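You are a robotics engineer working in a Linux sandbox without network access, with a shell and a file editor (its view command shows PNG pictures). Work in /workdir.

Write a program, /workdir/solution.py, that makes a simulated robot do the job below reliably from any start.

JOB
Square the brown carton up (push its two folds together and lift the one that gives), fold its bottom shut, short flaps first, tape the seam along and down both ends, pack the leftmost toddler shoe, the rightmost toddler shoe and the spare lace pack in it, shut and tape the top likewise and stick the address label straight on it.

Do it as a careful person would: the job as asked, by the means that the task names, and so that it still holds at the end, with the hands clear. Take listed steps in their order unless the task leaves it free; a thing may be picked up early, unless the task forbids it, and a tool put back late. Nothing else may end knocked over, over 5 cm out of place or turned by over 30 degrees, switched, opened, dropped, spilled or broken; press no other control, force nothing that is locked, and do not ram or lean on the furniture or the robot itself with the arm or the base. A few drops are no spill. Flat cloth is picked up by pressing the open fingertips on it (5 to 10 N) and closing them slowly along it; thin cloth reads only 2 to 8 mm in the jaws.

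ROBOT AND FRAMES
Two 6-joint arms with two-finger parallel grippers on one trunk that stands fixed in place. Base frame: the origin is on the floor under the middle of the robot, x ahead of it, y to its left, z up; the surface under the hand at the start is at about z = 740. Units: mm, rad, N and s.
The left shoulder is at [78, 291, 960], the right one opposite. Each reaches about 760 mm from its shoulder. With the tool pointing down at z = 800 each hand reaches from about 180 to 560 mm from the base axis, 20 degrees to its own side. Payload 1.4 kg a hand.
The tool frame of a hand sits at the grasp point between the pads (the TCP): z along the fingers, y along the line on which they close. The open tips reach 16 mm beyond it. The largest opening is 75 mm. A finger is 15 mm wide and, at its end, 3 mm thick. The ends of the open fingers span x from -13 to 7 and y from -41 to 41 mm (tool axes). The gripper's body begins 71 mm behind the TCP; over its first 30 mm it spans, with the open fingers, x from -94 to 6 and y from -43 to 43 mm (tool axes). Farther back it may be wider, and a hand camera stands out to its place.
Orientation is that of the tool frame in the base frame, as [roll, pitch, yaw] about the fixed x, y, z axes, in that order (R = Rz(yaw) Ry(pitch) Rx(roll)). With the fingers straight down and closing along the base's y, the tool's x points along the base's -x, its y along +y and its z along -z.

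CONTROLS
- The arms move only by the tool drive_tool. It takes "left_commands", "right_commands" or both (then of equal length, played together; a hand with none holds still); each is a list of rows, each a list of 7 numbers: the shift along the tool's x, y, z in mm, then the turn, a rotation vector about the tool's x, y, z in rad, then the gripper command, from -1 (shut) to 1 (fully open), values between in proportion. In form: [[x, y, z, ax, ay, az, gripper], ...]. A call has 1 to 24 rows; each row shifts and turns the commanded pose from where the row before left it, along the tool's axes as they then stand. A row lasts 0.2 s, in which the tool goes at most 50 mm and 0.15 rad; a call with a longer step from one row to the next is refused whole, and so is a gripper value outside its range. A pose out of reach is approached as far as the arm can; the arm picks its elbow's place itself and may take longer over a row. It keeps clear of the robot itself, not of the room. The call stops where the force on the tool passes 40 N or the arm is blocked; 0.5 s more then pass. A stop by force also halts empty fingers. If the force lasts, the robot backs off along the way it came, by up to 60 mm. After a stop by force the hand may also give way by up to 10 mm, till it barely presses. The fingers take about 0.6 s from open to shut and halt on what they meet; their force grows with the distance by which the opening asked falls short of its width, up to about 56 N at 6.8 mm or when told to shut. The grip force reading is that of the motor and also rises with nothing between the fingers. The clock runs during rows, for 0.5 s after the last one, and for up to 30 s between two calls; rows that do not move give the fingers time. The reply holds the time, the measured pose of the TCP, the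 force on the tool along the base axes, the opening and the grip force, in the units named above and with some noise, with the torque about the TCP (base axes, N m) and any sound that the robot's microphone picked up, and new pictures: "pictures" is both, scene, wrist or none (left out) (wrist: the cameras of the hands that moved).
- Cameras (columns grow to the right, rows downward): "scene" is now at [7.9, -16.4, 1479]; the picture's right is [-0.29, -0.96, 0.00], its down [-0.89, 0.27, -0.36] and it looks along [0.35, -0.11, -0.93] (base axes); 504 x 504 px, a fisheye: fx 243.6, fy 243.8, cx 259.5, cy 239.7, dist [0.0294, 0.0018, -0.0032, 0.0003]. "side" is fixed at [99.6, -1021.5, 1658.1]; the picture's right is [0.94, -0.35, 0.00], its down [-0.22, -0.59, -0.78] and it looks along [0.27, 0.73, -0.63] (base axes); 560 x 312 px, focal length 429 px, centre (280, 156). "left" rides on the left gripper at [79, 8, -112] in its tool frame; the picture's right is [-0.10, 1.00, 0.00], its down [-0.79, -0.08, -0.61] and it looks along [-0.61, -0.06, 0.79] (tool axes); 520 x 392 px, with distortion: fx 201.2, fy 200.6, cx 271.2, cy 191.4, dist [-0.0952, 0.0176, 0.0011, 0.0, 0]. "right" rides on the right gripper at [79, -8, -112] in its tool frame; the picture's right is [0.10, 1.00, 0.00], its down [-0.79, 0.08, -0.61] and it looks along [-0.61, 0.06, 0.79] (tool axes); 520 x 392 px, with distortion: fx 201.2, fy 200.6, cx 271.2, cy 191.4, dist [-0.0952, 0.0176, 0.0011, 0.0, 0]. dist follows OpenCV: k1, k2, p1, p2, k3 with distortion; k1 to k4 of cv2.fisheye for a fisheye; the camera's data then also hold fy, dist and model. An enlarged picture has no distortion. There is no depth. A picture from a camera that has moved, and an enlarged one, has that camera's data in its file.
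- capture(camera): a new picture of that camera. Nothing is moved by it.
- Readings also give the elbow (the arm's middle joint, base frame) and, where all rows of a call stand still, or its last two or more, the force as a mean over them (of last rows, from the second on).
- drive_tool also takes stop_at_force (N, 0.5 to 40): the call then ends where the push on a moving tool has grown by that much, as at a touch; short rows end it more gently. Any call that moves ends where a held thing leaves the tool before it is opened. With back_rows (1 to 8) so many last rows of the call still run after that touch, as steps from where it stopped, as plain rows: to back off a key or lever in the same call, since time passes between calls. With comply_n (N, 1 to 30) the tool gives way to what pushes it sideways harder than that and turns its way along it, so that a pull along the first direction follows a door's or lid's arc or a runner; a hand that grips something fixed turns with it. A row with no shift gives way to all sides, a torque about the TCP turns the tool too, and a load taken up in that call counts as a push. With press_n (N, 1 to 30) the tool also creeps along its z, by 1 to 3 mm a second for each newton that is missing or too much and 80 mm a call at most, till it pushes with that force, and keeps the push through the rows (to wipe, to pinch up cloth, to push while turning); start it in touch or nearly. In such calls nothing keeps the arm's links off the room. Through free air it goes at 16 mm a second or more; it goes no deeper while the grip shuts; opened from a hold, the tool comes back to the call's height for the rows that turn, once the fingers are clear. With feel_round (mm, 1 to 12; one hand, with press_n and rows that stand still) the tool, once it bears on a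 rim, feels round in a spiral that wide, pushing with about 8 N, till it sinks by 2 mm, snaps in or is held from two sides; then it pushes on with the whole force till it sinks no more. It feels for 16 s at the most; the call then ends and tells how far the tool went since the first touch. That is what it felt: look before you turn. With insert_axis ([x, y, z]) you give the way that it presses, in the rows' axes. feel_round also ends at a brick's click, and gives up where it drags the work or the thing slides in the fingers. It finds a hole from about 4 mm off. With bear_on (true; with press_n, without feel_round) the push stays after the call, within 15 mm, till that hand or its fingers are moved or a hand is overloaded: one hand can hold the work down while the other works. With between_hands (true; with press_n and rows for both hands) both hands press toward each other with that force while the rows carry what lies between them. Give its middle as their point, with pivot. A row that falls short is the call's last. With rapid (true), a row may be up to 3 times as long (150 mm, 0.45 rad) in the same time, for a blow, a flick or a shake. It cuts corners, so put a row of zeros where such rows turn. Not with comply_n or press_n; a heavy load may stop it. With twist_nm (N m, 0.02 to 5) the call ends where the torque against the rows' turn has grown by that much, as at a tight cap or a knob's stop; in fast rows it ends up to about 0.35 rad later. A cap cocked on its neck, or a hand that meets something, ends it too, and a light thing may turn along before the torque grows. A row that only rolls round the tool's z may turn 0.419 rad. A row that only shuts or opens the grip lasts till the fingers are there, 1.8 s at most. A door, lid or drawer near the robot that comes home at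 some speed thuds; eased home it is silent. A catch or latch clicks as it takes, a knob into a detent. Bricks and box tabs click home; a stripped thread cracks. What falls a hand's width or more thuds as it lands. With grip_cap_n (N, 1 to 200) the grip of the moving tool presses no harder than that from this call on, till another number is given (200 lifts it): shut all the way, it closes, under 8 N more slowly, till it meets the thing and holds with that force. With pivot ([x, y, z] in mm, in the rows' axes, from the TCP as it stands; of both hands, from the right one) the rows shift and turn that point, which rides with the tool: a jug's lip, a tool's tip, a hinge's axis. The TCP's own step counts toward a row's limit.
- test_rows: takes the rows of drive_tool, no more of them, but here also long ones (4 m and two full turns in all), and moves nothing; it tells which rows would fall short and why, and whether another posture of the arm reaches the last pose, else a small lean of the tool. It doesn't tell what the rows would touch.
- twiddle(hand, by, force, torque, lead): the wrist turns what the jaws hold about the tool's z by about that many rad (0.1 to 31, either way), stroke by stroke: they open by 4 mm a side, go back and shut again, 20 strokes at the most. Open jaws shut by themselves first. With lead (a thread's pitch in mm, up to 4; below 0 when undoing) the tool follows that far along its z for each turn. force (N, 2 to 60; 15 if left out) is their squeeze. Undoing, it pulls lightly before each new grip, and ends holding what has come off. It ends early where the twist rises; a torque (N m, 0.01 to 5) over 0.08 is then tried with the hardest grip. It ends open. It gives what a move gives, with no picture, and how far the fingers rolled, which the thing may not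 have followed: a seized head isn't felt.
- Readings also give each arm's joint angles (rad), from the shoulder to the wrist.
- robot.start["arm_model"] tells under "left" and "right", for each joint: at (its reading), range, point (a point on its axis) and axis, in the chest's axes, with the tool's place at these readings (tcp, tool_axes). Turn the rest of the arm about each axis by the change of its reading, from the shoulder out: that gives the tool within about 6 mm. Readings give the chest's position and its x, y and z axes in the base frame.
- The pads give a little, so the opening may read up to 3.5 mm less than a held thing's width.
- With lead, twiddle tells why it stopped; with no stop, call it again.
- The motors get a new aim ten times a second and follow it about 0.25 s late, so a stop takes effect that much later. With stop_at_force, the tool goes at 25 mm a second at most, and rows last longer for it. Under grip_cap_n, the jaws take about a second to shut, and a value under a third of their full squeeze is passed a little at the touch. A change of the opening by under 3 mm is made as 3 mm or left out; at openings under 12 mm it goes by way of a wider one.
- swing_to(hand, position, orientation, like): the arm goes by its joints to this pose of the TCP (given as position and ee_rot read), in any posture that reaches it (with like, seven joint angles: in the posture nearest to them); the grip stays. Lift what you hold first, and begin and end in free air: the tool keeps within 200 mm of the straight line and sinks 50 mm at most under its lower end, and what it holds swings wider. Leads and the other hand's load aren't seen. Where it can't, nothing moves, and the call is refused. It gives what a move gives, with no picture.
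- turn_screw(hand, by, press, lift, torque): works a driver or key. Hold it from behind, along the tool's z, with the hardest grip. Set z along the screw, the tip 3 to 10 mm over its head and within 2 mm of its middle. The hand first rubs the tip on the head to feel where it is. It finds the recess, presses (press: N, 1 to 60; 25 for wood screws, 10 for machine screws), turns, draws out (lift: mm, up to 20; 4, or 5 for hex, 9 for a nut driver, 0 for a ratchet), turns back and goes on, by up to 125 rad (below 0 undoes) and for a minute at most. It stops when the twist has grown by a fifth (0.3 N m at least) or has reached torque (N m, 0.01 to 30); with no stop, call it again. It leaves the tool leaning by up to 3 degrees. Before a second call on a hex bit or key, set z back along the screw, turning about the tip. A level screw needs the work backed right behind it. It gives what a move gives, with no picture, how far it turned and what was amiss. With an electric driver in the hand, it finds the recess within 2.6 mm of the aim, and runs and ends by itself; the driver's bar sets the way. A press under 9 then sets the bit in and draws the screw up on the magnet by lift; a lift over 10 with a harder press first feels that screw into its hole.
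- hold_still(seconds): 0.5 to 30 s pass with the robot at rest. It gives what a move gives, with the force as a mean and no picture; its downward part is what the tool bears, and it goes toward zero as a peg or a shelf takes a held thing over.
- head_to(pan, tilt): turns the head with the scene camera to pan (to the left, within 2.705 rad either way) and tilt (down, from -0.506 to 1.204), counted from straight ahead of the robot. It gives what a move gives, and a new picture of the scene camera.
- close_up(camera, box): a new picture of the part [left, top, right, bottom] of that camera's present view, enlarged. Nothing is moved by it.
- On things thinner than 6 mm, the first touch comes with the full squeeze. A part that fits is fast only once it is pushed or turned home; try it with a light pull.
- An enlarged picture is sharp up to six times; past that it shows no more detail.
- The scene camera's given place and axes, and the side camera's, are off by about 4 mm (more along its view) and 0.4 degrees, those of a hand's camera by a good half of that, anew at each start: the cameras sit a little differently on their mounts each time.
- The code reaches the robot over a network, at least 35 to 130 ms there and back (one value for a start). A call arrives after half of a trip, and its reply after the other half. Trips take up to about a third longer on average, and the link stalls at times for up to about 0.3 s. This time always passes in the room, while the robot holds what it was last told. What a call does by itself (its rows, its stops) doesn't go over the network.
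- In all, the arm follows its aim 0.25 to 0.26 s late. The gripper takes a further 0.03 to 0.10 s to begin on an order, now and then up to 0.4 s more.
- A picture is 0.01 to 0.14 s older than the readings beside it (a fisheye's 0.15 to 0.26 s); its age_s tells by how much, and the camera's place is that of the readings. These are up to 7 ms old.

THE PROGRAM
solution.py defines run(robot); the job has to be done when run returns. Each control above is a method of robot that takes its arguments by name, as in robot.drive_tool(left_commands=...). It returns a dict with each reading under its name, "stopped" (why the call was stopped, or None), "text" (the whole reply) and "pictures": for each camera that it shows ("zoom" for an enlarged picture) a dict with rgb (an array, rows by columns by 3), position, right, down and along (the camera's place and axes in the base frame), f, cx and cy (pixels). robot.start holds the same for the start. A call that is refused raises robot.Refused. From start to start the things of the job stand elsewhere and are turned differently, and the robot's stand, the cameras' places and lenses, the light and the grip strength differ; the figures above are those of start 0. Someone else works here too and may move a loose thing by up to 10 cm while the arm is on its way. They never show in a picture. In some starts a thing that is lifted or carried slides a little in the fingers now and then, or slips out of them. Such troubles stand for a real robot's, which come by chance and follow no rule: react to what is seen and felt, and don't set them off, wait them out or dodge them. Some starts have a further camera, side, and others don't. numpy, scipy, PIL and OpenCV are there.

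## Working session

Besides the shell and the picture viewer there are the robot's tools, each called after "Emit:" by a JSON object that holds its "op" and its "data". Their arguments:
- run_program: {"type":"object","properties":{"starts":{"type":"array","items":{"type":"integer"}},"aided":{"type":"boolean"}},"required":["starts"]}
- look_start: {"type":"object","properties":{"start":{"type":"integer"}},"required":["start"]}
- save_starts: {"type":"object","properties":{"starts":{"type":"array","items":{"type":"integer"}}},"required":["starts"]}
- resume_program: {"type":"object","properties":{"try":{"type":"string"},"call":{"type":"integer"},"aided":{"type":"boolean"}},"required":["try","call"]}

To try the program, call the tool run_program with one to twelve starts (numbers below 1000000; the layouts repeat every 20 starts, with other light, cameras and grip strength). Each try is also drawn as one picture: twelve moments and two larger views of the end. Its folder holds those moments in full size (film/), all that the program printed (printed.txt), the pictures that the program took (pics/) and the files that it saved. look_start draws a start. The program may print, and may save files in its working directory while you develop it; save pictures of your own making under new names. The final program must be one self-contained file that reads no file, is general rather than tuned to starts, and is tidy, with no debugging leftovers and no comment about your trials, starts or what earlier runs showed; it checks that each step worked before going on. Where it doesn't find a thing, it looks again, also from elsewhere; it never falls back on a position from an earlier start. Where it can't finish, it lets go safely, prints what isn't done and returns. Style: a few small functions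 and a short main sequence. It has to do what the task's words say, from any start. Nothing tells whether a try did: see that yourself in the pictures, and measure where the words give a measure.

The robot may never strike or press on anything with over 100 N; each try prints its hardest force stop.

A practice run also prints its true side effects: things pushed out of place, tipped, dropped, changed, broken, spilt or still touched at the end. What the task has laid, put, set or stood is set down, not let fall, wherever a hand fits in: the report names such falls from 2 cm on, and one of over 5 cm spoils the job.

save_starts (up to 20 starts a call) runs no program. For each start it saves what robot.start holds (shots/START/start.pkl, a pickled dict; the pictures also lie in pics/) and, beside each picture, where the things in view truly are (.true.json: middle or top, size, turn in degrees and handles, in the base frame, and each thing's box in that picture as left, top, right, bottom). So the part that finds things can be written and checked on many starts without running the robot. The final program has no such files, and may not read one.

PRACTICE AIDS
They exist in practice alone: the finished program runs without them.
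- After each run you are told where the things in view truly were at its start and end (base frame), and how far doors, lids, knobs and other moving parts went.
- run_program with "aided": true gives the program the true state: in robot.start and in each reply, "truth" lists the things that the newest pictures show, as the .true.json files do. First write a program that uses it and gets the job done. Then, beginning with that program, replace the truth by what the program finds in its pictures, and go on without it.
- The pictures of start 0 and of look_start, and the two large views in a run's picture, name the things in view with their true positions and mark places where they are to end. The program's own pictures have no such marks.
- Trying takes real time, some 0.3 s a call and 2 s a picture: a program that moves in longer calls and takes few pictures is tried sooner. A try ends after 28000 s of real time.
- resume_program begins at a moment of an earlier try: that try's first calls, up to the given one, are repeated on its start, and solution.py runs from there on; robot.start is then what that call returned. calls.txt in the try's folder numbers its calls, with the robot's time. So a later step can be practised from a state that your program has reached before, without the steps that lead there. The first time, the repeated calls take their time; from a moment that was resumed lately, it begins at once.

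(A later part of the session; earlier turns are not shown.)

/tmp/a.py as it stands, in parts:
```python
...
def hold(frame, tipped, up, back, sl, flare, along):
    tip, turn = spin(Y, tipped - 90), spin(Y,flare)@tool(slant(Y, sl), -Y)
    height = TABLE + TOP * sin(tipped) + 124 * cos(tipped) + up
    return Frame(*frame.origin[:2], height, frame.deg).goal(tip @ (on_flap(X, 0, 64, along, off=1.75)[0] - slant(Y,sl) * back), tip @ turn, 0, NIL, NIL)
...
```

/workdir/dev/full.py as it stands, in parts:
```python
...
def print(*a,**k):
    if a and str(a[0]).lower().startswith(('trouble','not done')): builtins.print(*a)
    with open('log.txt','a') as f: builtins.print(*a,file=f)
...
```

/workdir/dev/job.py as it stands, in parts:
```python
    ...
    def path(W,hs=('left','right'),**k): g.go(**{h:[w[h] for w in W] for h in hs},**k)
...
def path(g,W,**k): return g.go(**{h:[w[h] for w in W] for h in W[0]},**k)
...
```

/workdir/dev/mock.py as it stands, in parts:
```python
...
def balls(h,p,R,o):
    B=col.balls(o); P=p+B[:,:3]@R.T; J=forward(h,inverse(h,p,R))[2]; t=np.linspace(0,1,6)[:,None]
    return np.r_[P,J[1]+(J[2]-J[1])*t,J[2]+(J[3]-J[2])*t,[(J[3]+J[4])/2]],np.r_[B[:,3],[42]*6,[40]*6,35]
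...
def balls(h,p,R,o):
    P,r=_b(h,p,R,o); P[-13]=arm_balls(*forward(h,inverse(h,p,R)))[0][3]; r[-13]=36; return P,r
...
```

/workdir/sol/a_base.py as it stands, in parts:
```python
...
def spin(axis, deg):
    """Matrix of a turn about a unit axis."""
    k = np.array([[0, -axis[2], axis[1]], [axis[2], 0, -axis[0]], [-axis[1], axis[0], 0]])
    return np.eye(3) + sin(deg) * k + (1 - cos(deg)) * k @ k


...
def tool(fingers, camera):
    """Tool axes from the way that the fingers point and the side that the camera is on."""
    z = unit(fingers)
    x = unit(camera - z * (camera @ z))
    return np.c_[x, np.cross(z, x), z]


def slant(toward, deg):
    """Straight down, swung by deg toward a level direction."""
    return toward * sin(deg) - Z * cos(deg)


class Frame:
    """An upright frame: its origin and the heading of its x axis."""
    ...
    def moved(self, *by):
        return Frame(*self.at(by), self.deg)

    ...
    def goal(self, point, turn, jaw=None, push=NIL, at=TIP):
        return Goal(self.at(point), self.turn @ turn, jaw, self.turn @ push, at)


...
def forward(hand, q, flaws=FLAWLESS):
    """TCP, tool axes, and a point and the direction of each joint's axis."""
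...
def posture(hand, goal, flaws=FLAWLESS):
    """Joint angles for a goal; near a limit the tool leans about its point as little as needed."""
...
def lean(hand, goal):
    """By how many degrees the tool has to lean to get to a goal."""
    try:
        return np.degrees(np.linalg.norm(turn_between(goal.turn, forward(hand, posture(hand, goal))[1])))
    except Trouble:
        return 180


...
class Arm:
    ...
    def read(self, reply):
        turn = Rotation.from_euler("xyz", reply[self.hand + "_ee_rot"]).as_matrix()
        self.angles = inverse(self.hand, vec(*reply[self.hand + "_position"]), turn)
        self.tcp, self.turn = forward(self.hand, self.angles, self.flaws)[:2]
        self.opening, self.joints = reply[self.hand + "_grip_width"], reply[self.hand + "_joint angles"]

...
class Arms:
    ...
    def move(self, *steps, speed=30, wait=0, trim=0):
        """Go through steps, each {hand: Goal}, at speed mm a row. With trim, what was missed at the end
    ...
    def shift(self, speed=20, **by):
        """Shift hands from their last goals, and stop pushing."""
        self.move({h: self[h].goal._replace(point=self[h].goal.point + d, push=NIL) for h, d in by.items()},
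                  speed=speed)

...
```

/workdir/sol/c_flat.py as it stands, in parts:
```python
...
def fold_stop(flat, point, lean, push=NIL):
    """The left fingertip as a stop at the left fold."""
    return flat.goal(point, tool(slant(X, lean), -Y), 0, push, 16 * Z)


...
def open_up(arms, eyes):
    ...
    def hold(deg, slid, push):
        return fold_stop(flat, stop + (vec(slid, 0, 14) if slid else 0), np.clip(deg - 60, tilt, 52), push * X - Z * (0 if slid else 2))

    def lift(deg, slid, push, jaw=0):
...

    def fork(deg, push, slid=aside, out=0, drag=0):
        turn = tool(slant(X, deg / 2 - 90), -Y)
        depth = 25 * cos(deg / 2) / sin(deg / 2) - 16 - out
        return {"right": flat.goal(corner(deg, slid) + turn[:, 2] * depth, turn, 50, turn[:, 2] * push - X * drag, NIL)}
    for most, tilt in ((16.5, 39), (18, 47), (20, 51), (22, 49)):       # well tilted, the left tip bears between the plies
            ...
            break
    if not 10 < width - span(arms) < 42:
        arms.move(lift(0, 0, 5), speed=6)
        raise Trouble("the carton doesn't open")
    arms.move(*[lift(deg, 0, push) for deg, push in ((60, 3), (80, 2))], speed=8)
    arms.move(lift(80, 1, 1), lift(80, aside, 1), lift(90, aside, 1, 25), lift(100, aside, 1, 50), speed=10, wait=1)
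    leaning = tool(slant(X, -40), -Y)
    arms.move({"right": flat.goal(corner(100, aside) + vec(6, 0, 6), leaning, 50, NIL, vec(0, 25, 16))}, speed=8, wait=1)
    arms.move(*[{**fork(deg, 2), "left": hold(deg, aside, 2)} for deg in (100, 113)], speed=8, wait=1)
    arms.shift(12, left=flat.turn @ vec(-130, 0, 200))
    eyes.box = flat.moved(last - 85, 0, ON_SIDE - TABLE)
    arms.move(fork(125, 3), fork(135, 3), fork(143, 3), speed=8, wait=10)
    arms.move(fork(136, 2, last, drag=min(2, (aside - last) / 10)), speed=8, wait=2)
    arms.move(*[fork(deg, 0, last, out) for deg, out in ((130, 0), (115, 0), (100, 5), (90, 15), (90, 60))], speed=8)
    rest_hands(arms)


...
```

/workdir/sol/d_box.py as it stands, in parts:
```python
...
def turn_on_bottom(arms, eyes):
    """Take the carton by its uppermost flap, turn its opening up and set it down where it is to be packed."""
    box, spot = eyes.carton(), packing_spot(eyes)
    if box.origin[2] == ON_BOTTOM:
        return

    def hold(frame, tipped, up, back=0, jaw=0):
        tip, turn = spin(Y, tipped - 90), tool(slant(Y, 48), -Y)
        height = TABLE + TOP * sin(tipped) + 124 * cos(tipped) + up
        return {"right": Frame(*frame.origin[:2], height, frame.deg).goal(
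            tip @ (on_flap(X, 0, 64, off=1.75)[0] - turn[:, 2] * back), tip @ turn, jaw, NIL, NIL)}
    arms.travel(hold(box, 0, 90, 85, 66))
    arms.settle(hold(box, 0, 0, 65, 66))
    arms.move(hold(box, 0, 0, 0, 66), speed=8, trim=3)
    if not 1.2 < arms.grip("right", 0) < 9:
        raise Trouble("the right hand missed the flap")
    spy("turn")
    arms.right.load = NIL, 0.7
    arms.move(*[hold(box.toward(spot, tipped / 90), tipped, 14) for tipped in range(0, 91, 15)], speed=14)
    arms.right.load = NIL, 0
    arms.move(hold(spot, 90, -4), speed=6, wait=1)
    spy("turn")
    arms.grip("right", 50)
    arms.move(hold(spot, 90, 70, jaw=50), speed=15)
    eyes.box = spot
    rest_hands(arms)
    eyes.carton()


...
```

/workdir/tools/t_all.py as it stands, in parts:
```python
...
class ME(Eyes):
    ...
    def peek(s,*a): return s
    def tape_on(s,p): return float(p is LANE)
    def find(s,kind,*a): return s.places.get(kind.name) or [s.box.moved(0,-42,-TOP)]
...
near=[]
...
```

```bash
cd /workdir && cat dev/mock.py && cat dev/harness.py && for r in 114_start264 114_start284 114_start265 114_start262; do echo $r; tools/l $r '== 2' '== 4' | head -14; done
```

```text
"ideal robot: records every Goal passed to Arm.aim and checks sphere clearances"
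from harness import *
import col
NEED=np.full(64,30.); NEED[55:60]=(40,45,65,65,55)
class Refused(Exception): pass
class Mock:
    Refused=Refused
    def __init__(s):
        s.P={h:(vec(295,157*k,1000),HANGING.copy()) for h,k in SIDE.items()}; s.jaw={h:75. for h in SIDE}; s.n=0; s.rows=0; s.log=[]; s.start=s.reply()
    def reply(s):
        r=dict(time=0,text='',stopped=None,pictures={})
        for h,(p,R) in s.P.items(): r.update({h+'_position':p.tolist(),h+'_ee_rot':Rotation.from_matrix(R).as_euler('xyz').tolist(),h+'_grip_width':max(s.jaw[h],3),h+'_joint angles':[0]*7})
        return r
    def head_to(s,**k): return s.reply()
    swing_to=head_to
    def drive_tool(s,pictures=None,**k):
        s.n+=1; C={h:k[h+'_commands'] for h in SIDE if h+'_commands' in k}; n=len(next(iter(C.values()))); s.rows+=n
        for i in range(n):
            for h,c in C.items():
                r=np.array(c[i]); p,R=s.P[h]; assert np.linalg.norm(r[:3])<=50 and np.linalg.norm(r[3:6])<=.15 and abs(r[6])<=1,r
                s.P[h]=(p+R@r[:3],R@Rotation.from_rotvec(r[3:6]).as_matrix()); s.jaw[h]=(r[6]+1)*37.5
            s.log.append((s.n,dict(s.P),dict(s.jaw)))
        return s.reply()
def balls(h,p,R,o):
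    B=col.balls(o); P=p+B[:,:3]@R.T; J=forward(h,inverse(h,p,R))[2]; t=np.linspace(0,1,6)[:,None]
    return np.r_[P,J[1]+(J[2]-J[1])*t,J[2]+(J[3]-J[2])*t,[(J[3]+J[4])/2]],np.r_[B[:,3],[42]*6,[40]*6,35]
_b=balls
def balls(h,p,R,o):
    P,r=_b(h,p,R,o); P[-13]=arm_balls(*forward(h,inverse(h,p,R)))[0][3]; r[-13]=36; return P,r
def stiff():
    "goals land exactly"
    S.STIFFNESS[:]=1e9; S.FRICTION[:]=0; Arm.learn=lambda *a,**k:None
def report(m,boxes=(),tag='',quiet=False):
    W={}
    def low(k,v,n):
        if v<W.get(k,(999,))[0]: W[k]=(v,n)
    for n,P,J in m.log:
        B={h:balls(h,*P[h],J[h]) for h in SIDE}; L=B['left']
        low('hands',col.apart((L[0],L[1]+NEED[-len(L[1]):]),B['right']),n)
        for h in SIDE:
            q=inverse(h,*P[h]); low('q'+h[0],100*min((q-LOW).min(),(HIGH-q).min()),n)
            low('mast',col.apart(B[h],col.MAST)-35,n); low('plate',col.gap((B[h][0][:-13],B[h][1][:-13]),col.PLATE),n)
            for name,p,sz in boxes: low(name,col.gap(B[h],(vec(*p[:2],740+sz[2]/2),spin(Z,p[2]),np.array(sz)/2)),n)
    if not quiet: print(tag,' '.join('%s %d@%d'%(k,*v) for k,v in W.items() if v[0]<25),'| calls',m.n,'rows',m.rows)
    m.log=[]; return W
def gunballs(p,R):
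    G=R@GUN_GRASP.T; return col.gun_spheres(p+R@in_hand(ROLLER),G)
def wedge(Sp,p):
    "gap to the leaning leaflet"
    L=Frame(*p[:2],740,p[2]).local(Sp[0]); n=unit(vec(0,-265,150)); d=np.maximum.reduce([(L-vec(0,-96,0))@n,abs(L[:,0])-210,L[:,2]-265]); return (d-Sp[1]).min()
def report(m,boxes=(),tag='',gun=False,box=None,lim=20):
    W={}
    def low(k,v,n):
        if v<W.get(k,(999,))[0]: W[k]=(v,n-m.log[0][0])
    for n,P,J in m.log:
        B={h:balls(h,*P[h],J[h]) for h in SIDE}; L=B['left']
        low('hands',col.apart((L[0],L[1]+NEED[-len(L[1]):]),B['right']),n)
        for h in SIDE: q=inverse(h,*P[h]); low('q'+h[0],100*min((q-LOW).min(),(HIGH-q).min())+13.5,n)
        if gun: B['gun']=gunballs(*P['right']); low('gun-left',col.apart(L,B['gun']),n); low('gun-table',(B['gun'][0][:,2]-B['gun'][1]).min()-740,n)
        for h,Sp in B.items():
            low('mast',col.apart(Sp,col.MAST)-35,n); low('plate',col.gap(Sp if h=='gun' else (Sp[0][:-13],Sp[1][:-13]),col.PLATE),n)
            for name,p,sz in boxes: low(h[0]+'-'+name,wedge(Sp,p) if name=='leaflet' else col.gap(Sp,(vec(*p[:2],740+sz[2]/2),spin(Z,p[2]),np.array(sz)/2)),n)
    print(tag,' '.join('%s %d@%d'%(k,*v) for k,v in W.items() if v[0]<lim))
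    m.log=[]; return W
"dev only: loads sol/*.py into one namespace, adds checkpoints and truth eyes"
import sys,glob,pickle,json,os,types
sys.path.insert(0,'/workdir/dev'); sys.path.insert(0,'/workdir/tools')
import numpy as np
np.set_printoptions(precision=1,suppress=True,linewidth=200)
S=types.ModuleType('S'); sys.modules['S']=S
for f in sorted(glob.glob('/workdir/sol/*.py')): exec(compile(open(f).read(),f,'exec'),S.__dict__)
from S import *
import cv2
LAY=pickle.load(open('/workdir/looks/layouts.pkl','rb'))
def things(k):
    L=LAY[k]; fl=Frame(*L['flat'][0][:2],740,L['flat'][0][2]); R=[('shoe',s,(54,143,63)) for s in L['shoes']]+[('pack',L['pack'][0],(75,45,28))]
    R+=[('gun',L['gun'][0] if L['gun'] else (*fl.at(vec(365,177,0))[:2],fl.deg+180),(307,125,58))]
    l=L['label'][0]; R+=[('feeder',(*(vec(*l[:2],0)+27*heading(l[2]+90))[:2],l[2]),(120,118,75))]
    lf=[o for o in L['other'] if 'leaflet' in o[0]]
    if lf: R+=[('leaflet',lf[0][1],(420,193,265))]
    elif k in(0,2,4,5,7,8,11,17): R+=[('leaflet',(*fl.at(vec(0,429,0))[:2],fl.deg),(420,193,265))]
    return R
class Tap:
    "counts calls, keeps checkpoints"
    def __init__(s,robot): s.r=robot; s.start=robot.start; s.Refused=robot.Refused; s.n=0; s.last=robot.start; s.truth=robot.start.get('truth')
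    def __getattr__(s,name):
        def f(**k):
            r=getattr(s.r,name)(**k); s.n+=1
            if 'left_position' in r: s.last=r
            if 'truth' in r: s.truth=r['truth']
            if r.get('pictures'): s.pic=r
            if name=='drive_tool':
                x=[l for l in r['text'].split('\n') if l and not l.startswith(('stops so','time','left_','right_','chest','head pan','left joints','right joints'))]
                if x and x[0].replace(', rip','')!='heard: rip': print('   !',s.n,' '.join(x)[:150])
            return r
        return f
def slack(hand, goal):
    q = inverse(hand, goal.point - goal.turn @ goal.at, goal.turn)
    return min((q - LOW).min(), (HIGH - q).min())
def key(r): return np.r_[r['time'],r['left_position'],r['right_position']]
class Dev:
    def __init__(s,robot,Eyes=None):
        s.tap=Tap(robot); s.arms=Arms(s.tap); s.eyes=(Eyes or TruthEyes)(s.arms); s.v={}
        if robot.start['time']>0:
            for f in sorted(glob.glob('/workdir/runs/*/ck_*.pkl'),key=os.path.getmtime)[::-1]:
                with open(f,'rb') as h:
                    k=pickle.load(h); d=key(robot.start)-k
                    if -.1<d[0]<9 and abs(d[1:]).max()<3:
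                        s.tap.n,s.arms.left,s.arms.right,e,s.v=pickle.load(h); s.eyes.__dict__.update(e); print('resumed',f[9:]); break
            else: raise SystemExit('no checkpoint')
    def mark(s,name):
        with open(f'ck_{name}.pkl','wb') as h:
            pickle.dump(key(s.tap.last),h); pickle.dump((s.tap.n,s.arms.left,s.arms.right,{k:v for k,v in s.eyes.__dict__.items() if k not in('arms','r')},s.v),h)
        print('== %s: call %d t%d'%(name,s.tap.n,s.tap.last['time']))
    def show(s,tag=''):
        print('  ',tag,*['| %s miss%s w%.0f'%(h[0],s.arms[h].miss().round().astype(int),s.arms[h].opening) for h in SIDE])
    def zoom(s,cam,P,half):
        from cam import Cam
        try: c=Cam(s.tap.capture(camera=cam)['pictures'][cam])
        except s.tap.Refused: cam='scene'; c=Cam(s.tap.capture(camera=cam)['pictures'][cam])
        u,v=c.project(np.array(P,float)); H,W=c.rgb.shape[:2]; a=half;b=half*H/W
        u=np.clip(u,a,W-a);v=np.clip(v,b,H-b)
        return s.tap.close_up(camera=cam,box=[int(x) for x in(u-a,v-b,u+a,v+b)])
def show(F): return '(%.0f,%.0f,%.0f,%.0f)'%(*F.origin,F.deg)
class TruthEyes:
    def __init__(s,arms): s.arms=arms; s.k=None
    def layout(s,k):
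        s.k=k; m=np.ones((300,400),'uint8')
        for n,p,sz in things(k):
            P=Frame(*p[:2],0,p[2]).at(np.array([(i*sz[0]/2,j*sz[1]/2,0) for i,j in((1,1),(1,-1),(-1,-1),(-1,1))]))
            if n=='gun': P=Frame(*p[:2],0,p[2]).at(np.c_[[(-153,-30),(-153,-5),(-20,-5),(-10,45),(35,63),(80,45),(95,0),(135,-20),(153,-45),(150,-62),(90,-62),(-20,-32)],np.zeros(12)])
            cv2.fillPoly(m,[((P[:,1::-1]+[1000,200])/4).round().astype('int32')],0)
        s.map=4*(cv2.distanceTransform(m,cv2.DIST_L2,5)-cv2.distanceTransform(1-m,cv2.DIST_L2,5))
    def room(s,P): i=((P[...,:2]+[200,1000])/4).round().astype(int); return s.map[i[...,0],i[...,1]].min(-1)
    def zoom(s,P,half):
        u,v=np.clip(s.head.pixels(P),half,504-half)
        return s.arms.robot.close_up(camera='scene',box=[int(x) for x in(u-half,v-half,u+half,v+half)])
    def keep(s,tag,r,**more):
        pickle.dump(dict(pic=next(iter(r['pictures'].values())),truth=r['truth'],arms={h:(s.arms[h].tcp,s.arms[h].turn,s.arms[h].opening) for h in SIDE},**more),open('d_%03d_%s.pkl'%(s.arms.robot.n,tag),'wb'))
    def truth(s,P=None,half=90):
        s.r=s.zoom(P,half) if P is not None else s.arms.robot.capture(camera='scene')
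        s.T=s.r['truth']; return {t['name']:t for t in s.T}
    def survey(s):
        s.head=Picture(s.arms.call('head_to',pan=-.3,tilt=1.1)['pictures']['scene']); f=s.flat()
        s.layout(int(np.argmin([f.apart(Frame(*L['flat'][0][:2],740,L['flat'][0][2])) for L in LAY])))
        for P in((520,180),(520,-200),(300,-520)): s.keep('survey',s.zoom(vec(*P,740),100))
    def flat(s):
        T=s.truth(); T.update(s.truth(vec(350,-180,740),110)); w,k=[(T['brown carton %s wall'%n],k) for n,k in(('right',-120),('left',120),('back',-85)) if 'brown carton %s wall'%n in T][0]
        a=np.cross(Z,w['axis']); a*=-np.sign(a[1]); f=Frame(*(vec(*w['centre'])+k*a)[:2],740,bearing(a)); print('   flat',show(f)); s.keep('flat',s.r,frame=(*f.origin,f.deg)); return f
    def carton(s,guess=None):
        T=s.truth(guess.origin if guess else vec(330,-220,828),90); C={}; A=[]; B=[]
        g=lambda n:T.get('brown carton'+n)
        ax=[vec(*g(' %s wall'%n)['axis']) for n in('right','back','left') if g(' %s wall'%n)]
        ax=unit(np.mean(ax,0)) if ax else -X if guess is None else Z*np.sign(guess.origin[2]-830)
        for n,L,k,h in(('front',A,1,51),('right',B,1,46.6),('back',A,-1,51),('left',B,-1,46.6)):
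            w=g('' if n=='front' else ' %s wall'%n)
            for e,sg in(('bottom',1),('top',-1)):
                f=g(' %s %s flap'%(n,e))
                if f: L.append(-k*sg*vec(*f['axis'])); C[n]=vec(*f['pivot'])-sg*h*ax
            if w:
                C[n]=vec(*w['centre'])
                if 'pivot' in w and not L: L.append(k*unit(C[n]-w['pivot']))
        if not C: print('   box hidden'); return guess
        a=unit(C['right']-C['left']) if 'left' in C and 'right' in C else unit(np.mean(A,0)) if A else np.cross(ax,np.mean(B,0))
        b=unit(C['back']-C['front']) if 'back' in C and 'front' in C else unit(np.mean(B,0)) if B else np.cross(a,ax)
        c=np.mean([C[n]-o for n,o in(('right',120*a),('left',-120*a),('back',85*b),('front',-85*b)) if n in C],0); F=Frame(*c,wrap(bearing(a)+55,180)-55)
        s.now={''.join(w[0] for w in n.split()[2:]):t['now'] for n,t in sorted(T.items()) if 'now' in t and 'carton' in n}
        s.keep('box',s.r,c=c,a=a,b=b,ax=ax)
        print('   box',show(F),'th%.0f'%np.degrees(np.arccos(a@b)),' '.join('%s%.0f'%(k[:2],v) for k,v in s.now.items() if abs(v)>2.5 and k[1]!='w')); return F
    def roller(s):
        g=s.truth(s.arms.right.place(in_hand(vec(60,-10,20))),60).get('red tape gun'); c,h=vec(*g['centre']),vec(*g['handles'][0]); G=s.arms.right.turn@GUN_GRASP.T; u=unit(h-c); v=unit(np.cross(G[:,2],u)); u0=unit(vec(-93.3,-17.4,0))
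        p=c+u*(ROLLER@u0)+v*(ROLLER@np.cross(Z,u0)); s.keep('roller',s.r,p=p)
        return p
def truly(r):
    T={t['name']:t for t in r.arms.robot.capture(camera='scene').get('truth',[])}; g=T.get('red tape gun')
    if not g: return ''
    c,h=vec(*g['centre']),vec(*g['handles'][0]); A=r.arms.right; G=A.turn@GUN_GRASP.T; u=unit(h-c); v=unit(np.cross(G[:,2],u)); u0=unit(vec(-93.3,-17.4,0)); p=c+u*(ROLLER@u0)+v*(ROLLER@np.cross(Z,u0))
    e=np.degrees(np.cross(G@u0,u))@G
    return '| true %d %d %d dh %d %d %d rot %.1f %.1f'%(*r.box.local(p).round(),*((h-A.place(in_hand(vec(-93.3,-17.4,0))))@G).round(),e[1],e[2])
S.truly=lambda r:''
114_start264
== 2calibrate: call 50 t65
 span 16.5 -22.523032539665678
 ! 83 the left forearm leant on something up to 7 N
 ! 84 the left forearm leant on something up to 5 N
 box 321 -102 818 -85 th62 ERR 2 -11 -12
== 3square_up: call 90 t164
 box 321 -102 818 -85 th62 ERR 2 -13 -13
Trouble: the left hand missed the flap
 > 322 -111 812 -85 th55 
 box 322 -111 812 -85 th55 ERR 3 -22 -19
Trouble: the left hand missed the flap
 > 322 -111 812 -85 th55 
Trouble: the left hand missed the flap
 > 322 -111 812 -85 th55 
114_start284
== 2calibrate: call 50 t66
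 span 16.5 -22.716478938922762
 box 325 -187 829 -94 th87 
== 3square_up: call 94 t179
 box 431 -172 876 -47 th75 
== 4stand_up: call 106 t207
== 20stick_label: call 646 t1137
 label 6 -41 53 1 0 845.0 846.0 
== 21press_label: call 663 t1177
 > 430 -186 792 -47 th90 ft90
114_start265
== 2calibrate: call 50 t65
# settle 2 -3 9 2 -1 1 
 span 16.5 -22.01788610284501
 ! 91 the left forearm leant on something up to 6 N
 ! 92 the left forearm leant on something up to 5 N
 box 306 -108 848 -87 th63 ERR 2 13 -1
Trouble: the carton doesn t stay square
 > 306 -108 848 -87 th63 
 box 306 -108 848 -87 th63 ERR 4 11 -5
Trouble: the carton doesn t stay square
 > 306 -108 848 -87 th63 
 box 306 -108 848 -87 th63 ERR 2 13 -4
Trouble: the carton doesn t stay square
 > 306 -108 848 -87 th63 
114_start262
== 2calibrate: call 47 t63
Trouble: the flat carton doesn t come free
 span 16.5 -24.022419316902415
 ! 125 the left forearm leant on something up to 7 N
 ! 126 the left forearm leant on something up to 5 N
 box 301 -207 829 -94 th89 
== 3square_up: call 132 t263
 box 366 -244 876 -59 th74 bb-8
== 4stand_up: call 146 t292
```

```bash
cd /workdir && sed -i 's/    def tape_on(s,p)/    def gaping(s): return False\n    def tape_on(s,p)/' tools/t_all.py && time python3 tools/t_all.py 3 $(seq 0 19) | tr '\n' ' '; grep -n "^8[0-6]" runs/114_start264/calls.txt | cut -c1-260; cat dev/col.py | head -40
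```

```text
0/3 (316,-194,740,-90) |  1/3 (388,-218,740,-90) |  2/3 (316,-298,740,-90) lean-r 10@27 |  3/3 (340,-130,740,-90) |  4/3 (324,-234,740,-90) |  5/3 (316,-330,740,-90) lean-l 9@12 lean-r 10@27 |  6/3 (316,-234,740,-90) |  7/3 (324,-218,740,-90) |   9/3 (380,-218,740,-95) |  10/3 (316,-66,740,-90) r-gun 2@9 |  11/3 (324,-290,740,-90) lean-r 10@27 |  12/3 (396,-170,740,-95) lean-l 12@0 |  13/3 (332,-122,740,-90) |  14/3 (340,-162,740,-90) |   16/3 (324,-194,740,-90) lean-l 11@0 |  17/3 (396,-186,740,-90) |  18/3 (316,-98,740,-90) l-shoe -16@13 |  19/3 (356,-178,740,-100) r-gun 2@16 |  80:80 133.1 s drive_tool
81:81 137.0 s drive_tool
82:82 140.4 s drive_tool
83:83 143.4 s drive_tool
84:84 148.1 s drive_tool
85:85 153.1 s drive_tool
86:86 154.9 s drive_tool
from rig import *
def balls(o=0):
    B=[]
    for z,x,r in((13,-3,3),(5,2,4),(5,-12,4),(-10,0,6),(-10,-25,6),(-30,-3,9),(-30,-25,9),(-30,-43,9),(-55,-7,13),(-55,-35,13),(-55,-62,13)):
        B+=[(x,s*min(o/2+r*.7,43-r),z,r) for s in(1,-1)]
    B+=[(x,y,-86,15) for x in(-9,-32,-56,-79) for y in(-28,0,28)]
    B+=[(x,y,z,6) for x in(0,-44,-88) for y in(-38,38) for z in(-77,-96)]
    B+=[(-44,0,-125,32),(-44,0,-166,38),(79,0,-114,22),(45,0,-120,8),(15,0,-125,8)]
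    return np.array(B,float)
def spheres(h,p,R,o=0,arm=True):
    B=balls(o); P=p+B[:,:3]@R.T; r=B[:,3]; q=ik(h,p,R)
    if arm and q is not None:
        J=fk(h,q,True)[2]; t=np.linspace(0,1,6)[:,None]
        P=np.r_[P,J[1]+(J[2]-J[1])*t,J[2]+(J[3]-J[2])*t,[(J[3]+J[4])/2]]; r=np.r_[r,[42]*6,[40]*6,35]
    return P,r
def gap(S,box):
    c,A,half=box; d=np.abs((S[0]-c)@A)-half
    return float((np.linalg.norm(np.maximum(d,0),axis=1)+np.minimum(d.max(1),0)-S[1]).min())
def apart(S,T): return float((np.linalg.norm(S[0][:,None]-T[0],axis=2)-S[1][:,None]-T[1]).min())
def flapbox(c,a,side,ang):
    "flap on top of a standing carton with wall centre c; side: outward unit vector"
    short=abs(side@a)>.7; H=c+side*(120 if short else 85)+Z*(46.6 if short else 51); k=np.radians(ang)
    d=Z*np.cos(k)-side*np.sin(k); n=side*np.cos(k)+Z*np.sin(k)
    return H+d*43+n*1.75,np.c_[d,n,np.cross(d,n)],V(43,1.75,82 if short else 118)
def wallbox(c,a,side):
    short=abs(side@a)>.7
    return c+side*(121.75 if short else 86.75),np.c_[Z,side,np.cross(Z,side)],V(46.6 if short else 51,1.75,88 if short else 123)
PLATE=(V(45,0,835),np.eye(3),V(115,430,25))
def gun_spheres(roller,G):
    B=np.array([(x,-17.5,0,14) for x in range(-145,-20,25)]+[(35+30*np.cos(t),10+30*np.sin(t),0,30) for t in np.arange(6)*1.047]+[(100,-35,0,26),(141,-50,15,12),(141,-50,-15,12)],float)
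    return roller+(B[:,:3]-V(141,-50,0))@G.T,B[:,3]
def join(*S): return np.concatenate([s[0] for s in S]),np.concatenate([s[1] for s in S])
MAST=(np.array([(-35,0,z) for z in range(860,1450,40)],float),np.full(15,20.))
real	0m26.904s
user	0m26.586s
sys	0m0.120s
```

```bash
cd /workdir && cat > tools/t_lean.py <<'E'
import sys; sys.path.insert(0,'/workdir/dev')
from mock import *
def surf(flat,slid,deg):
    t=np.linspace(0,1,18); P=[(-FOLD+slid+a*170*cos(deg)-2,y,a*170*sin(deg)) for a in t for y in np.linspace(-136,136,30)]
    P+=[(-FOLD+slid+170*cos(deg)+240*a,y,170*sin(deg)+3) for a in t for y in np.linspace(-136,136,30)]
    return flat.at(np.array(P))
for x,y,d in((324,-234,-90),(316,-330,-90),(316,-298,-90),(388,-218,-90),(316,-194,-90),(340,-130,-90),(316,-66,-90)):
    flat=Frame(x,y,740,d).moved(-23,0,0); last=np.interp(flat.origin[1],[-338,-258,-150,-70],[-10,70,70,150]); aside=max(last,70)
    print((x,y),end=' ')
    for deg,tilt,yy in((113,52,0),(113,62,0),(113,52,-40),(113,52,-70),(104,52,0),(100,52,0),(100,62,0),(90,52,0)):
        g=fold_stop(flat,vec(-FOLD-2+aside,yy,14),tilt); q=posture('left',g); p,R=forward('left',q)[:2]; B=balls('left',p,R,0)
        D=np.linalg.norm(B[0][:,None]-surf(flat,aside,deg),axis=2).min(1)-B[1]; i=22+D[22:].argmin()
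        print('| %d/%d/%d: %d#%d l%d t%d'%(deg,tilt,yy,D[i],i-len(D),lean('left',g),(B[0][22:,2]-B[1][22:]).min()-740),end=' ')
    print()
E
python3 tools/t_lean.py
```

```text
(324, -234) | 113/52/0: 0#-22 l0 t35 | 113/62/0: 17#-22 l0 t18 | 113/52/-40: 0#-26 l0 t35 | 113/52/-70: -4#-22 l8 t26 | 104/52/0: 17#-22 l0 t35 | 100/52/0: 25#-22 l0 t35 | 100/62/0: 41#-22 l0 t18 | 90/52/0: 43#-22 l0 t35 
(316, -330) | 113/52/0: 0#-22 l0 t35 | 113/62/0: 17#-22 l0 t18 | 113/52/-40: 0#-26 l0 t34 | 113/52/-70: -11#-13 l11 t23 | 104/52/0: 17#-22 l0 t35 | 100/52/0: 25#-22 l0 t35 | 100/62/0: 41#-22 l0 t18 | 90/52/0: 43#-22 l0 t35 
(316, -298) | 113/52/0: 0#-22 l0 t35 | 113/62/0: 17#-22 l0 t18 | 113/52/-40: 0#-26 l0 t34 | 113/52/-70: -10#-13 l11 t23 | 104/52/0: 17#-22 l0 t35 | 100/52/0: 25#-22 l0 t35 | 100/62/0: 41#-22 l0 t18 | 90/52/0: 43#-22 l0 t35 
(388, -218) | 113/52/0: 0#-22 l0 t35 | 113/62/0: 17#-22 l0 t18 | 113/52/-40: 0#-26 l0 t35 | 113/52/-70: 0#-30 l0 t35 | 104/52/0: 17#-22 l0 t35 | 100/52/0: 25#-22 l0 t35 | 100/62/0: 41#-22 l0 t18 | 90/52/0: 43#-22 l0 t35 
(316, -194) | 113/52/0: 0#-22 l0 t35 | 113/62/0: 17#-22 l0 t18 | 113/52/-40: 0#-26 l0 t34 | 113/52/-70: -5#-13 l11 t23 | 104/52/0: 17#-22 l0 t35 | 100/52/0: 25#-22 l0 t35 | 100/62/0: 41#-22 l0 t18 | 90/52/0: 43#-22 l0 t35 
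(340, -130) | 113/52/0: 0#-22 l0 t35 | 113/62/0: 17#-22 l0 t18 | 113/52/-40: 0#-26 l0 t35 | 113/52/-70: -1#-22 l2 t32 | 104/52/0: 17#-22 l0 t35 | 100/52/0: 25#-22 l0 t35 | 100/62/0: 41#-22 l0 t18 | 90/52/0: 43#-22 l0 t35 
(316, -66) | 113/52/0: 0#-22 l0 t35 | 113/62/0: 17#-22 l0 t18 | 113/52/-40: 0#-26 l0 t34 | 113/52/-70: -3#-33 l11 t23 | 104/52/0: 17#-22 l0 t35 | 100/52/0: 25#-22 l0 t35 | 100/62/0: 41#-22 l0 t18 | 90/52/0: 43#-22 l0 t35 
```

```bash
cd /workdir && cat > tools/t_lean.py <<'E'
import sys; sys.path.insert(0,'/workdir/dev')
from mock import *
def surf(flat,slid,deg):
    t=np.linspace(0,1,18); P=[(-FOLD+slid+a*170*cos(deg)-2,y,a*170*sin(deg)) for a in t for y in np.linspace(-136,136,30)]
    P+=[(-FOLD+slid+170*cos(deg)+240*a,y,170*sin(deg)+3) for a in t for y in np.linspace(-136,136,30)]
    return flat.at(np.array(P))
for x,y,d in((324,-234,-90),(316,-330,-90),(388,-218,-90),(316,-194,-90),(316,-66,-90)):
    flat=Frame(x,y,740,d).moved(-23,0,0); last=np.interp(flat.origin[1],[-338,-258,-150,-70],[-10,70,70,150]); aside=max(last,70)
    print((x,y))
    for deg,tilt,up,way in((113,52,14,(-130,0,200)),(110,60,18,(-130,0,200)),(110,60,18,(-150,0,170)),(100,40,14,(0,0,0)),(100,53,17,(0,0,0))):
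        g=fold_stop(flat,vec(-FOLD-2+aside+up*cos(deg),0,up),tilt); q0=posture('left',g); q1=posture('left',g._replace(point=g.point+flat.turn@vec(*way)))
        o=[]
        for q in np.linspace(q0,q1,5):
            p,R=forward('left',q)[:2]; B=balls('left',p,R,0)
            D=np.linalg.norm(B[0][:,None]-surf(flat,aside,deg),axis=2).min(1)-B[1]; o.append('%d/%d/%d'%(D[22:-13].min(),D[-13],D[-12:].min()))
        print('   ',deg,tilt,up,way,*o)
E
python3 tools/t_lean.py; ls runs/114_start264/film runs/114_start264 | head -60 | tr '\n' ' '
```

```text
(324, -234)
    113 52 14 (-130, 0, 200) 6/15/60 10/62/95 59/119/147 119/178/204 176/237/262
    110 60 18 (-130, 0, 200) 24/41/87 32/78/111 71/131/156 128/188/210 184/246/266
    110 60 18 (-150, 0, 170) 24/41/87 42/82/116 77/134/161 131/190/213 186/245/265
    100 40 14 (0, 0, 0) 8/18/67 8/18/67 8/18/67 8/18/67 8/18/67
    100 53 17 (0, 0, 0) 29/50/98 29/50/98 29/50/98 29/50/98 29/50/98
(316, -330)
    113 52 14 (-130, 0, 200) 6/12/66 8/64/100 62/123/152 120/183/209 176/240/264
    110 60 18 (-130, 0, 200) 24/38/94 29/79/117 74/135/162 129/193/216 184/249/269
    110 60 18 (-150, 0, 170) 24/38/94 38/82/122 78/137/168 133/193/219 186/246/270
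    100 40 14 (0, 0, 0) 8/15/71 8/15/71 8/15/71 8/15/71 8/15/71
    100 53 17 (0, 0, 0) 29/46/103 29/46/103 29/46/103 29/46/103 29/46/103
(388, -218)
    113 52 14 (-130, 0, 200) 6/18/57 13/63/94 60/119/146 118/178/203 176/236/261
    110 60 18 (-130, 0, 200) 24/44/83 35/81/110 72/131/155 128/188/209 184/244/265
    110 60 18 (-150, 0, 170) 24/44/83 44/85/114 78/136/160 130/190/211 186/245/265
    100 40 14 (0, 0, 0) 8/21/65 8/21/65 8/21/65 8/21/65 8/21/65
    100 53 17 (0, 0, 0) 29/54/94 29/54/94 29/54/94 29/54/94 29/54/94
(316, -194)
    113 52 14 (-130, 0, 200) 6/17/58 12/61/93 57/117/144 117/176/202 176/236/260
    110 60 18 (-130, 0, 200) 24/43/84 34/78/108 70/129/153 127/186/208 184/244/265
    110 60 18 (-150, 0, 170) 24/43/84 44/83/113 77/134/158 129/189/210 186/245/265
    100 40 14 (0, 0, 0) 8/20/66 8/20/66 8/20/66 8/20/66 8/20/66
    100 53 17 (0, 0, 0) 29/52/95 29/52/95 29/52/95 29/52/95 29/52/95
(316, -66)
    113 52 14 (-130, 0, 200) 6/21/55 16/62/90 56/116/141 116/176/200 176/235/222
    110 60 18 (-130, 0, 200) 24/48/80 38/82/106 69/130/150 126/185/206 184/243/228
    110 60 18 (-150, 0, 170) 24/48/80 47/88/110 78/138/155 128/192/208 186/247/228
    100 40 14 (0, 0, 0) 8/23/64 8/23/64 8/23/64 8/23/64 8/23/64
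    100 53 17 (0, 0, 0) 29/57/91 29/57/91 29/57/91 29/57/91 29/57/91
runs/114_start264: calls.txt ck_0look_round.pkl ck_1calibrate.pkl ck_2calibrate.pkl ck_3square_up.pkl d_006_flatcarton.pkl d_007_shoe.pkl d_008_lacepack.pkl d_009_label.pkl d_010_tapegun.pkl d_012_tapegun.pkl d_013_tapegun.pkl d_016_flatcarton.pkl d_032_flatcarton.pkl d_033_flatcarton.pkl d_050_flatcarton.pkl d_051_flatcarton.pkl d_061_flatcarton.pkl d_070_flatcarton.pkl d_090_box.pkl d_091_box.pkl d_097_spy.pkl d_106_box.pkl d_112_spy.pkl d_121_box.pkl d_128_spy.pkl d_137_box.pkl d_144_spy.pkl d_153_box.pkl d_159_spy.pkl d_168_box.pkl d_174_spy.pkl d_183_spy.pkl film film.png log.txt pics printed.txt solution.py  runs/114_start264/film: 00_0s.png 01_8s.png 02_32s.png 03_55s.png 04_72s.png 05_98s.png 06_121s.png 07_160s.png 08_190s.png 09_227s.png 10_290s.png 11_337s.png 
```

```bash
cd /workdir && cp -r sol dev/sol_114 && tools/e <<'E'
sub(C,'''        return fold_stop(flat, stop + (vec(slid, 0, 14) if slid else 0), np.clip(deg - 60, tilt, 52), push * X - Z * (0 if slid else 2))
''','''        point = stop + (vec(slid, 0, deg / 6) if slid else 0)
        return fold_stop(flat, point, np.interp(deg, [80, 110], [tilt, 60]), push * X - Z * (0 if slid else 2))
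''')
sub(C,'''    def fork(deg, push, slid=aside, out=0, drag=0):''','''    def fork(deg, push, slid=aside, out=0, more=NIL):''')
sub(C,'''turn[:, 2] * push - X * drag, NIL)}''','''turn[:, 2] * push + more, NIL)}''')
sub(C,'''    arms.move(*[{**fork(deg, 2), "left": hold(deg, aside, 2)} for deg in (100, 113)], speed=8, wait=1)
    arms.shift(12, left=flat.turn @ vec(-130, 0, 200))
''','''    arms.move(*[{**fork(deg, 2, more=-down * Z), "left": hold(deg, aside, 2)} for deg, down in ((100, 0), (110, 3))], speed=8, wait=1)
    arms.shift(12, left=flat.turn @ vec(-140, 0, 185))
''')
sub(C,'''    arms.move(fork(125, 3), fork(135, 3), fork(143, 3), speed=8, wait=10)
    arms.move(fork(136, 2, last, drag=min(2, (aside - last) / 10)), speed=8, wait=2)
''','''    spy("flat")
    arms.move(fork(125, 2, more=-3 * Z), fork(135, 2, more=-2 * Z), fork(143, 3), speed=8, wait=10)
    spy("flat")
    arms.move(fork(136, 2, last, more=-X * min(2, (aside - last) / 10)), speed=8, wait=2)
''')
sub(D,'''        tip, turn = spin(Y, tipped - 90), tool(slant(Y, 48), -Y)
''','''        tip, fingers = spin(Y, tipped - 90), slant(Y, 55)
        turn = spin(Y, max(0, 15 - tipped)) @ tool(fingers, -Y)       # a level hand would lock the wrist
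''')
sub(D,'''off=1.75)[0] - turn[:, 2] * back), tip @ turn, jaw, NIL, NIL)}''','''off=1.75)[0] - fingers * back), tip @ turn, jaw, NIL, NIL)}''')
sub(D,'''    arms.move(hold(box, 0, 0, 0, 66), speed=8, trim=3)''','''    arms.move(hold(box, 0, 0, 32, 66), hold(box, 0, 0, 0, 66), speed=8, trim=3)''')
E
cat >> tools/t_dev.py <<'E'
E
python3 - <<'E'
s=open('/workdir/tools/t_all.py').read()
s=s.replace("near=[]\n","""near=[]
if os.environ.get('DEV'):
    _rows=Arm.rows_to
    def rows_to(s,q,count):
        fr=sys._getframe(1)
        while fr.f_code.co_name in('move','<listcomp>','settle','shift','travel','g'): fr=fr.f_back
        P=np.array([(lambda t:t[0]+t[1]@s.goal.at)(forward(s.hand,a)) for a in np.linspace(s.told,q,7)]); d=P[-1]-P[0]; L=np.linalg.norm(d); u=d/(L+1e-9)
        dev=np.linalg.norm(P-P[0]-np.clip((P-P[0])@u,0,L)[:,None]*u,axis=1).max(); t='%s:%d-%s %d/%d'%(fr.f_code.co_name,fr.f_lineno,s.hand[0],dev,L)
        if dev>float(os.environ['DEV']) and t not in near and fr.f_code.co_name not in('<module>','rest_hands','grip','seam'): near.append(t)
        return _rows(s,q,count)
    Arm.rows_to=rows_to
""")
open('/workdir/tools/t_all.py','w').write(s)
E
rm tools/t_dev.py; DEV=12 python3 tools/t_all.py all 2 5 0 18 12
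```

```text
lint done
2/3 (316,-298,740,-90) open_up:193-l 21/232 l-shoe -17@24 lean-r 10@27 | 2/9 take_gun:63-r 18/219 hold_shut:302-l 123/512 put_back:74-r 15/199 mast 0@19 | 2/10 turn_on_end:40-l 12/125 lean-l 16@7 | 2/11 lean-r 15@0 | 2/12  g0/36/3   lean-l 13@6 | 2/13  g0/44/3   lean-l 14@6 | 2/14  g0/40/3   | 2/19 take_gun:63-r 18/219 hold_shut:302-l 14/98 put_back:74-r 15/199 | 2/20 (390,-235,794,-55)('left', -15, 90, 0, 15)   | 
5/3 (316,-330,740,-90) open_up:193-l 21/232 lean-l 9@12 lean-r 10@27 | 5/9 take_gun:63-r 17/219 hold_shut:302-l 123/512 put_back:74-r 14/199 mast 0@19 lean-r 8@22 | 5/12  g0/36/3      lean-l 13@6 | 5/13  g0/28/4      come_over:35-l 12/149 lean-l 14@12 | 5/14  g0/40/3      | 5/19 take_gun:63-r 17/219 hold_shut:302-l 14/98 put_back:74-r 14/199 lean-r 8@29 | 5/20 (390,-235,794,-55)('left', -15, 90, 0, 15)      | 
0/3 (316,-194,740,-90) open_up:193-l 24/232 | 0/9 take_gun:63-r 19/219 hold_shut:302-l 81/426 put_back:74-r 16/199 | 0/12  g0/28/3 | 0/13  g0/28/3 | 0/14  g0/32/5 l-feeder 4@2 lean-l 10@0 | 0/19 take_gun:63-r 19/219 put_back:74-r 16/199 | 0/20 (425,-85,794,-44)('left', -15, -90, 0, 34) | 
18/3 (316,-98,740,-90) open_up:193-l 25/232 l-shoe -16@13 | 18/9 take_gun:63-r 12/219 hold_shut:302-l 63/371 lean-r 21@21 | 18/12  g0/28/3                   | 18/13  g0/28/3                   | 18/14  g0/40/3                   | 18/17 lean-r 9@5 | 18/19 take_gun:63-r 12/219 lean-r 21@28 | 18/20 (425,-85,794,-44)('left', 0, 90, 0, 15)                   | 
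12/3 (396,-170,740,-95) open_up:193-l 19/232 lean-l 12@0 | 12/9 take_gun:63-r 25/219 hold_shut:302-l 93/459 put_back:74-r 21/199 | 12/10 lean-l 9@7 | 12/12 fetch fetch g0/44/3             pack:84-l 15/75 lean-l 23@0 | 12/13  g0/44/3             pack:84-l 15/75 lean-l 8@0 | 12/14  g0/40/3             lean-l 13@0 | 12/19 take_gun:63-r 25/219 hold_shut:302-l 14/98 put_back:74-r 21/199 | 12/20 (430,-180,794,-48)('right', 60, -90, 36, 10)             lean-r 11@15 | 
```

```bash
cd /workdir && grep -n "def on_flap" -A8 sol/b_see.py; python3 - <<'E'
import re,glob,numpy as np,collections
R=collections.defaultdict(list)
for f in sorted(glob.glob('runs/114_*/log.txt')+glob.glob('runs/11[01]_*/log.txt')):
    st=0
    for l in open(f):
        m=re.match(r'== (\d+)',l)
        if m: st=int(m[1])+1
        if l.startswith('# fold'):
            v=[float(x) for x in re.findall(r'-?\d+\.?\d*',l)]; deg=v[0]; ml,fl,mr,fr=[np.array(v[1+3*i:4+3*i]) for i in range(4)]
            k=np.radians(deg)
            if st in(5,15): u=np.array([np.sin(k),0,np.cos(k)]); R[st,deg].append((fl@u,ml@u))
            if st in(16,): u=np.array([-np.sin(k),0,np.cos(k)]); R[st,deg].append((fr@u,mr@u))
for k in sorted(R):
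    a=np.array(R[k]); print(k,'F along',np.percentile(a[:,0],[0,25,50,75,100]).round(1),'miss',np.percentile(a[:,1],[0,25,50,75,100]).round())
E
```

```text
18:def on_flap(side, deg, out, along=0, off=0):
19-    """A point on an upper flap that is folded in by deg, and the flap's outward normal."""
20-    short = abs(side[0])
21-    hinge = side * (120 if short else 85) + Z * (46.6 if short else 51)
22-    normal = side * cos(deg) + Z * sin(deg)
23-    return hinge + (Z * cos(deg) - side * sin(deg)) * out + vec(-side[1], side[0], 0) * along + normal * off, normal
24-
25-
26-def carton_shape(height, shear, flaps):
(5, 0.0) F along [-0.3 -0.2  0.   0.1  1.1] miss [-2.  1.  1.  2.  3.]
(5, 16.0) F along [-0.8 -0.2  0.   0.3  0.9] miss [-6. -3. -1.  0.  5.]
(5, 35.0) F along [-0.7  0.9  1.6  1.7  2.2] miss [1. 5. 6. 8. 9.]
(5, 55.0) F along [0.3 2.1 2.4 3.6 4.8] miss [2. 4. 5. 6. 8.]
(5, 75.0) F along [0.8 3.1 3.3 3.8 5. ] miss [-7.  1.  4.  6. 12.]
(5, 90.0) F along [-0.   1.3  1.8  2.5  4.9] miss [-8. -7. -6. -3.  0.]
(5, 108.0) F along [-0.8 -0.1  0.4  0.6  1.4] miss [-10.  -6.  -3.   0.   4.]
(5, 126.0) F along [-2.3 -1.5 -0.3  0.5  0.7] miss [-8. -2.  3.  3.  4.]
(5, 144.0) F along [-2.9 -1.8 -0.2  0.2  0.7] miss [-1.  2.  3.  3.  6.]
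(5, 158.0) F along [-2.9 -1.2 -0.2  0.4  0.7] miss [1. 2. 3. 4. 7.]
(15, 0.0) F along [-1.2  0.   0.6  1.9  2.4] miss [-4. -1. -1.  1.  3.]
(15, 16.0) F along [-1.3  0.3  0.8  1.3  1.8] miss [-5. -4. -3. -3.  7.]
(15, 35.0) F along [0.6 1.2 1.9 2.7 3.9] miss [-4.  1.  3.  5.  8.]
(15, 55.0) F along [-0.7  0.   1.9  3.2  5.9] miss [-8. -2.  4.  6. 17.]
(15, 75.0) F along [-1.  -0.6  2.   3.7  5.8] miss [-6. -3.  4. 11. 17.]
(15, 90.0) F along [-1.4 -0.1  1.5  2.9  6. ] miss [-12.  -3.  -1.   4.  10.]
(15, 108.0) F along [-4.2 -0.8 -0.4  0.7  1.8] miss [-17. -10.  -2.   2.   8.]
(15, 126.0) F along [-5.8 -1.1 -0.7  0.   1. ] miss [-11.  -2.   1.   2.   5.]
(15, 144.0) F along [-5.2 -0.6  0.2  0.5  0.7] miss [-5.  2.  3.  3.  7.]
(15, 158.0) F along [-4.1 -0.2  0.5  2.8  3.5] miss [ 2.  2.  3. 11. 14.]
(16, 0.0) F along [-0.4  0.1  0.8  1.2  1.7] miss [-3. -1.  0.  2.  3.]
(16, 16.0) F along [-0.6  0.5  1.5  2.2  3.3] miss [-1.  0.  2.  2.  3.]
(16, 35.0) F along [-0.1  0.4  1.6  2.   3.7] miss [1. 2. 2. 3. 4.]
(16, 55.0) F along [-0.2  0.4  1.2  1.8  3.5] miss [-0.  2.  2.  2.  4.]
(16, 75.0) F along [0.  0.6 1.2 2.1 3.1] miss [0. 2. 3. 4. 5.]
(16, 90.0) F along [0.1 0.6 1.4 2.  2.4] miss [2. 3. 3. 5. 6.]
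(16, 96.0) F along [0.3 0.8 1.7 1.9 2.3] miss [0. 1. 3. 4. 5.]
```

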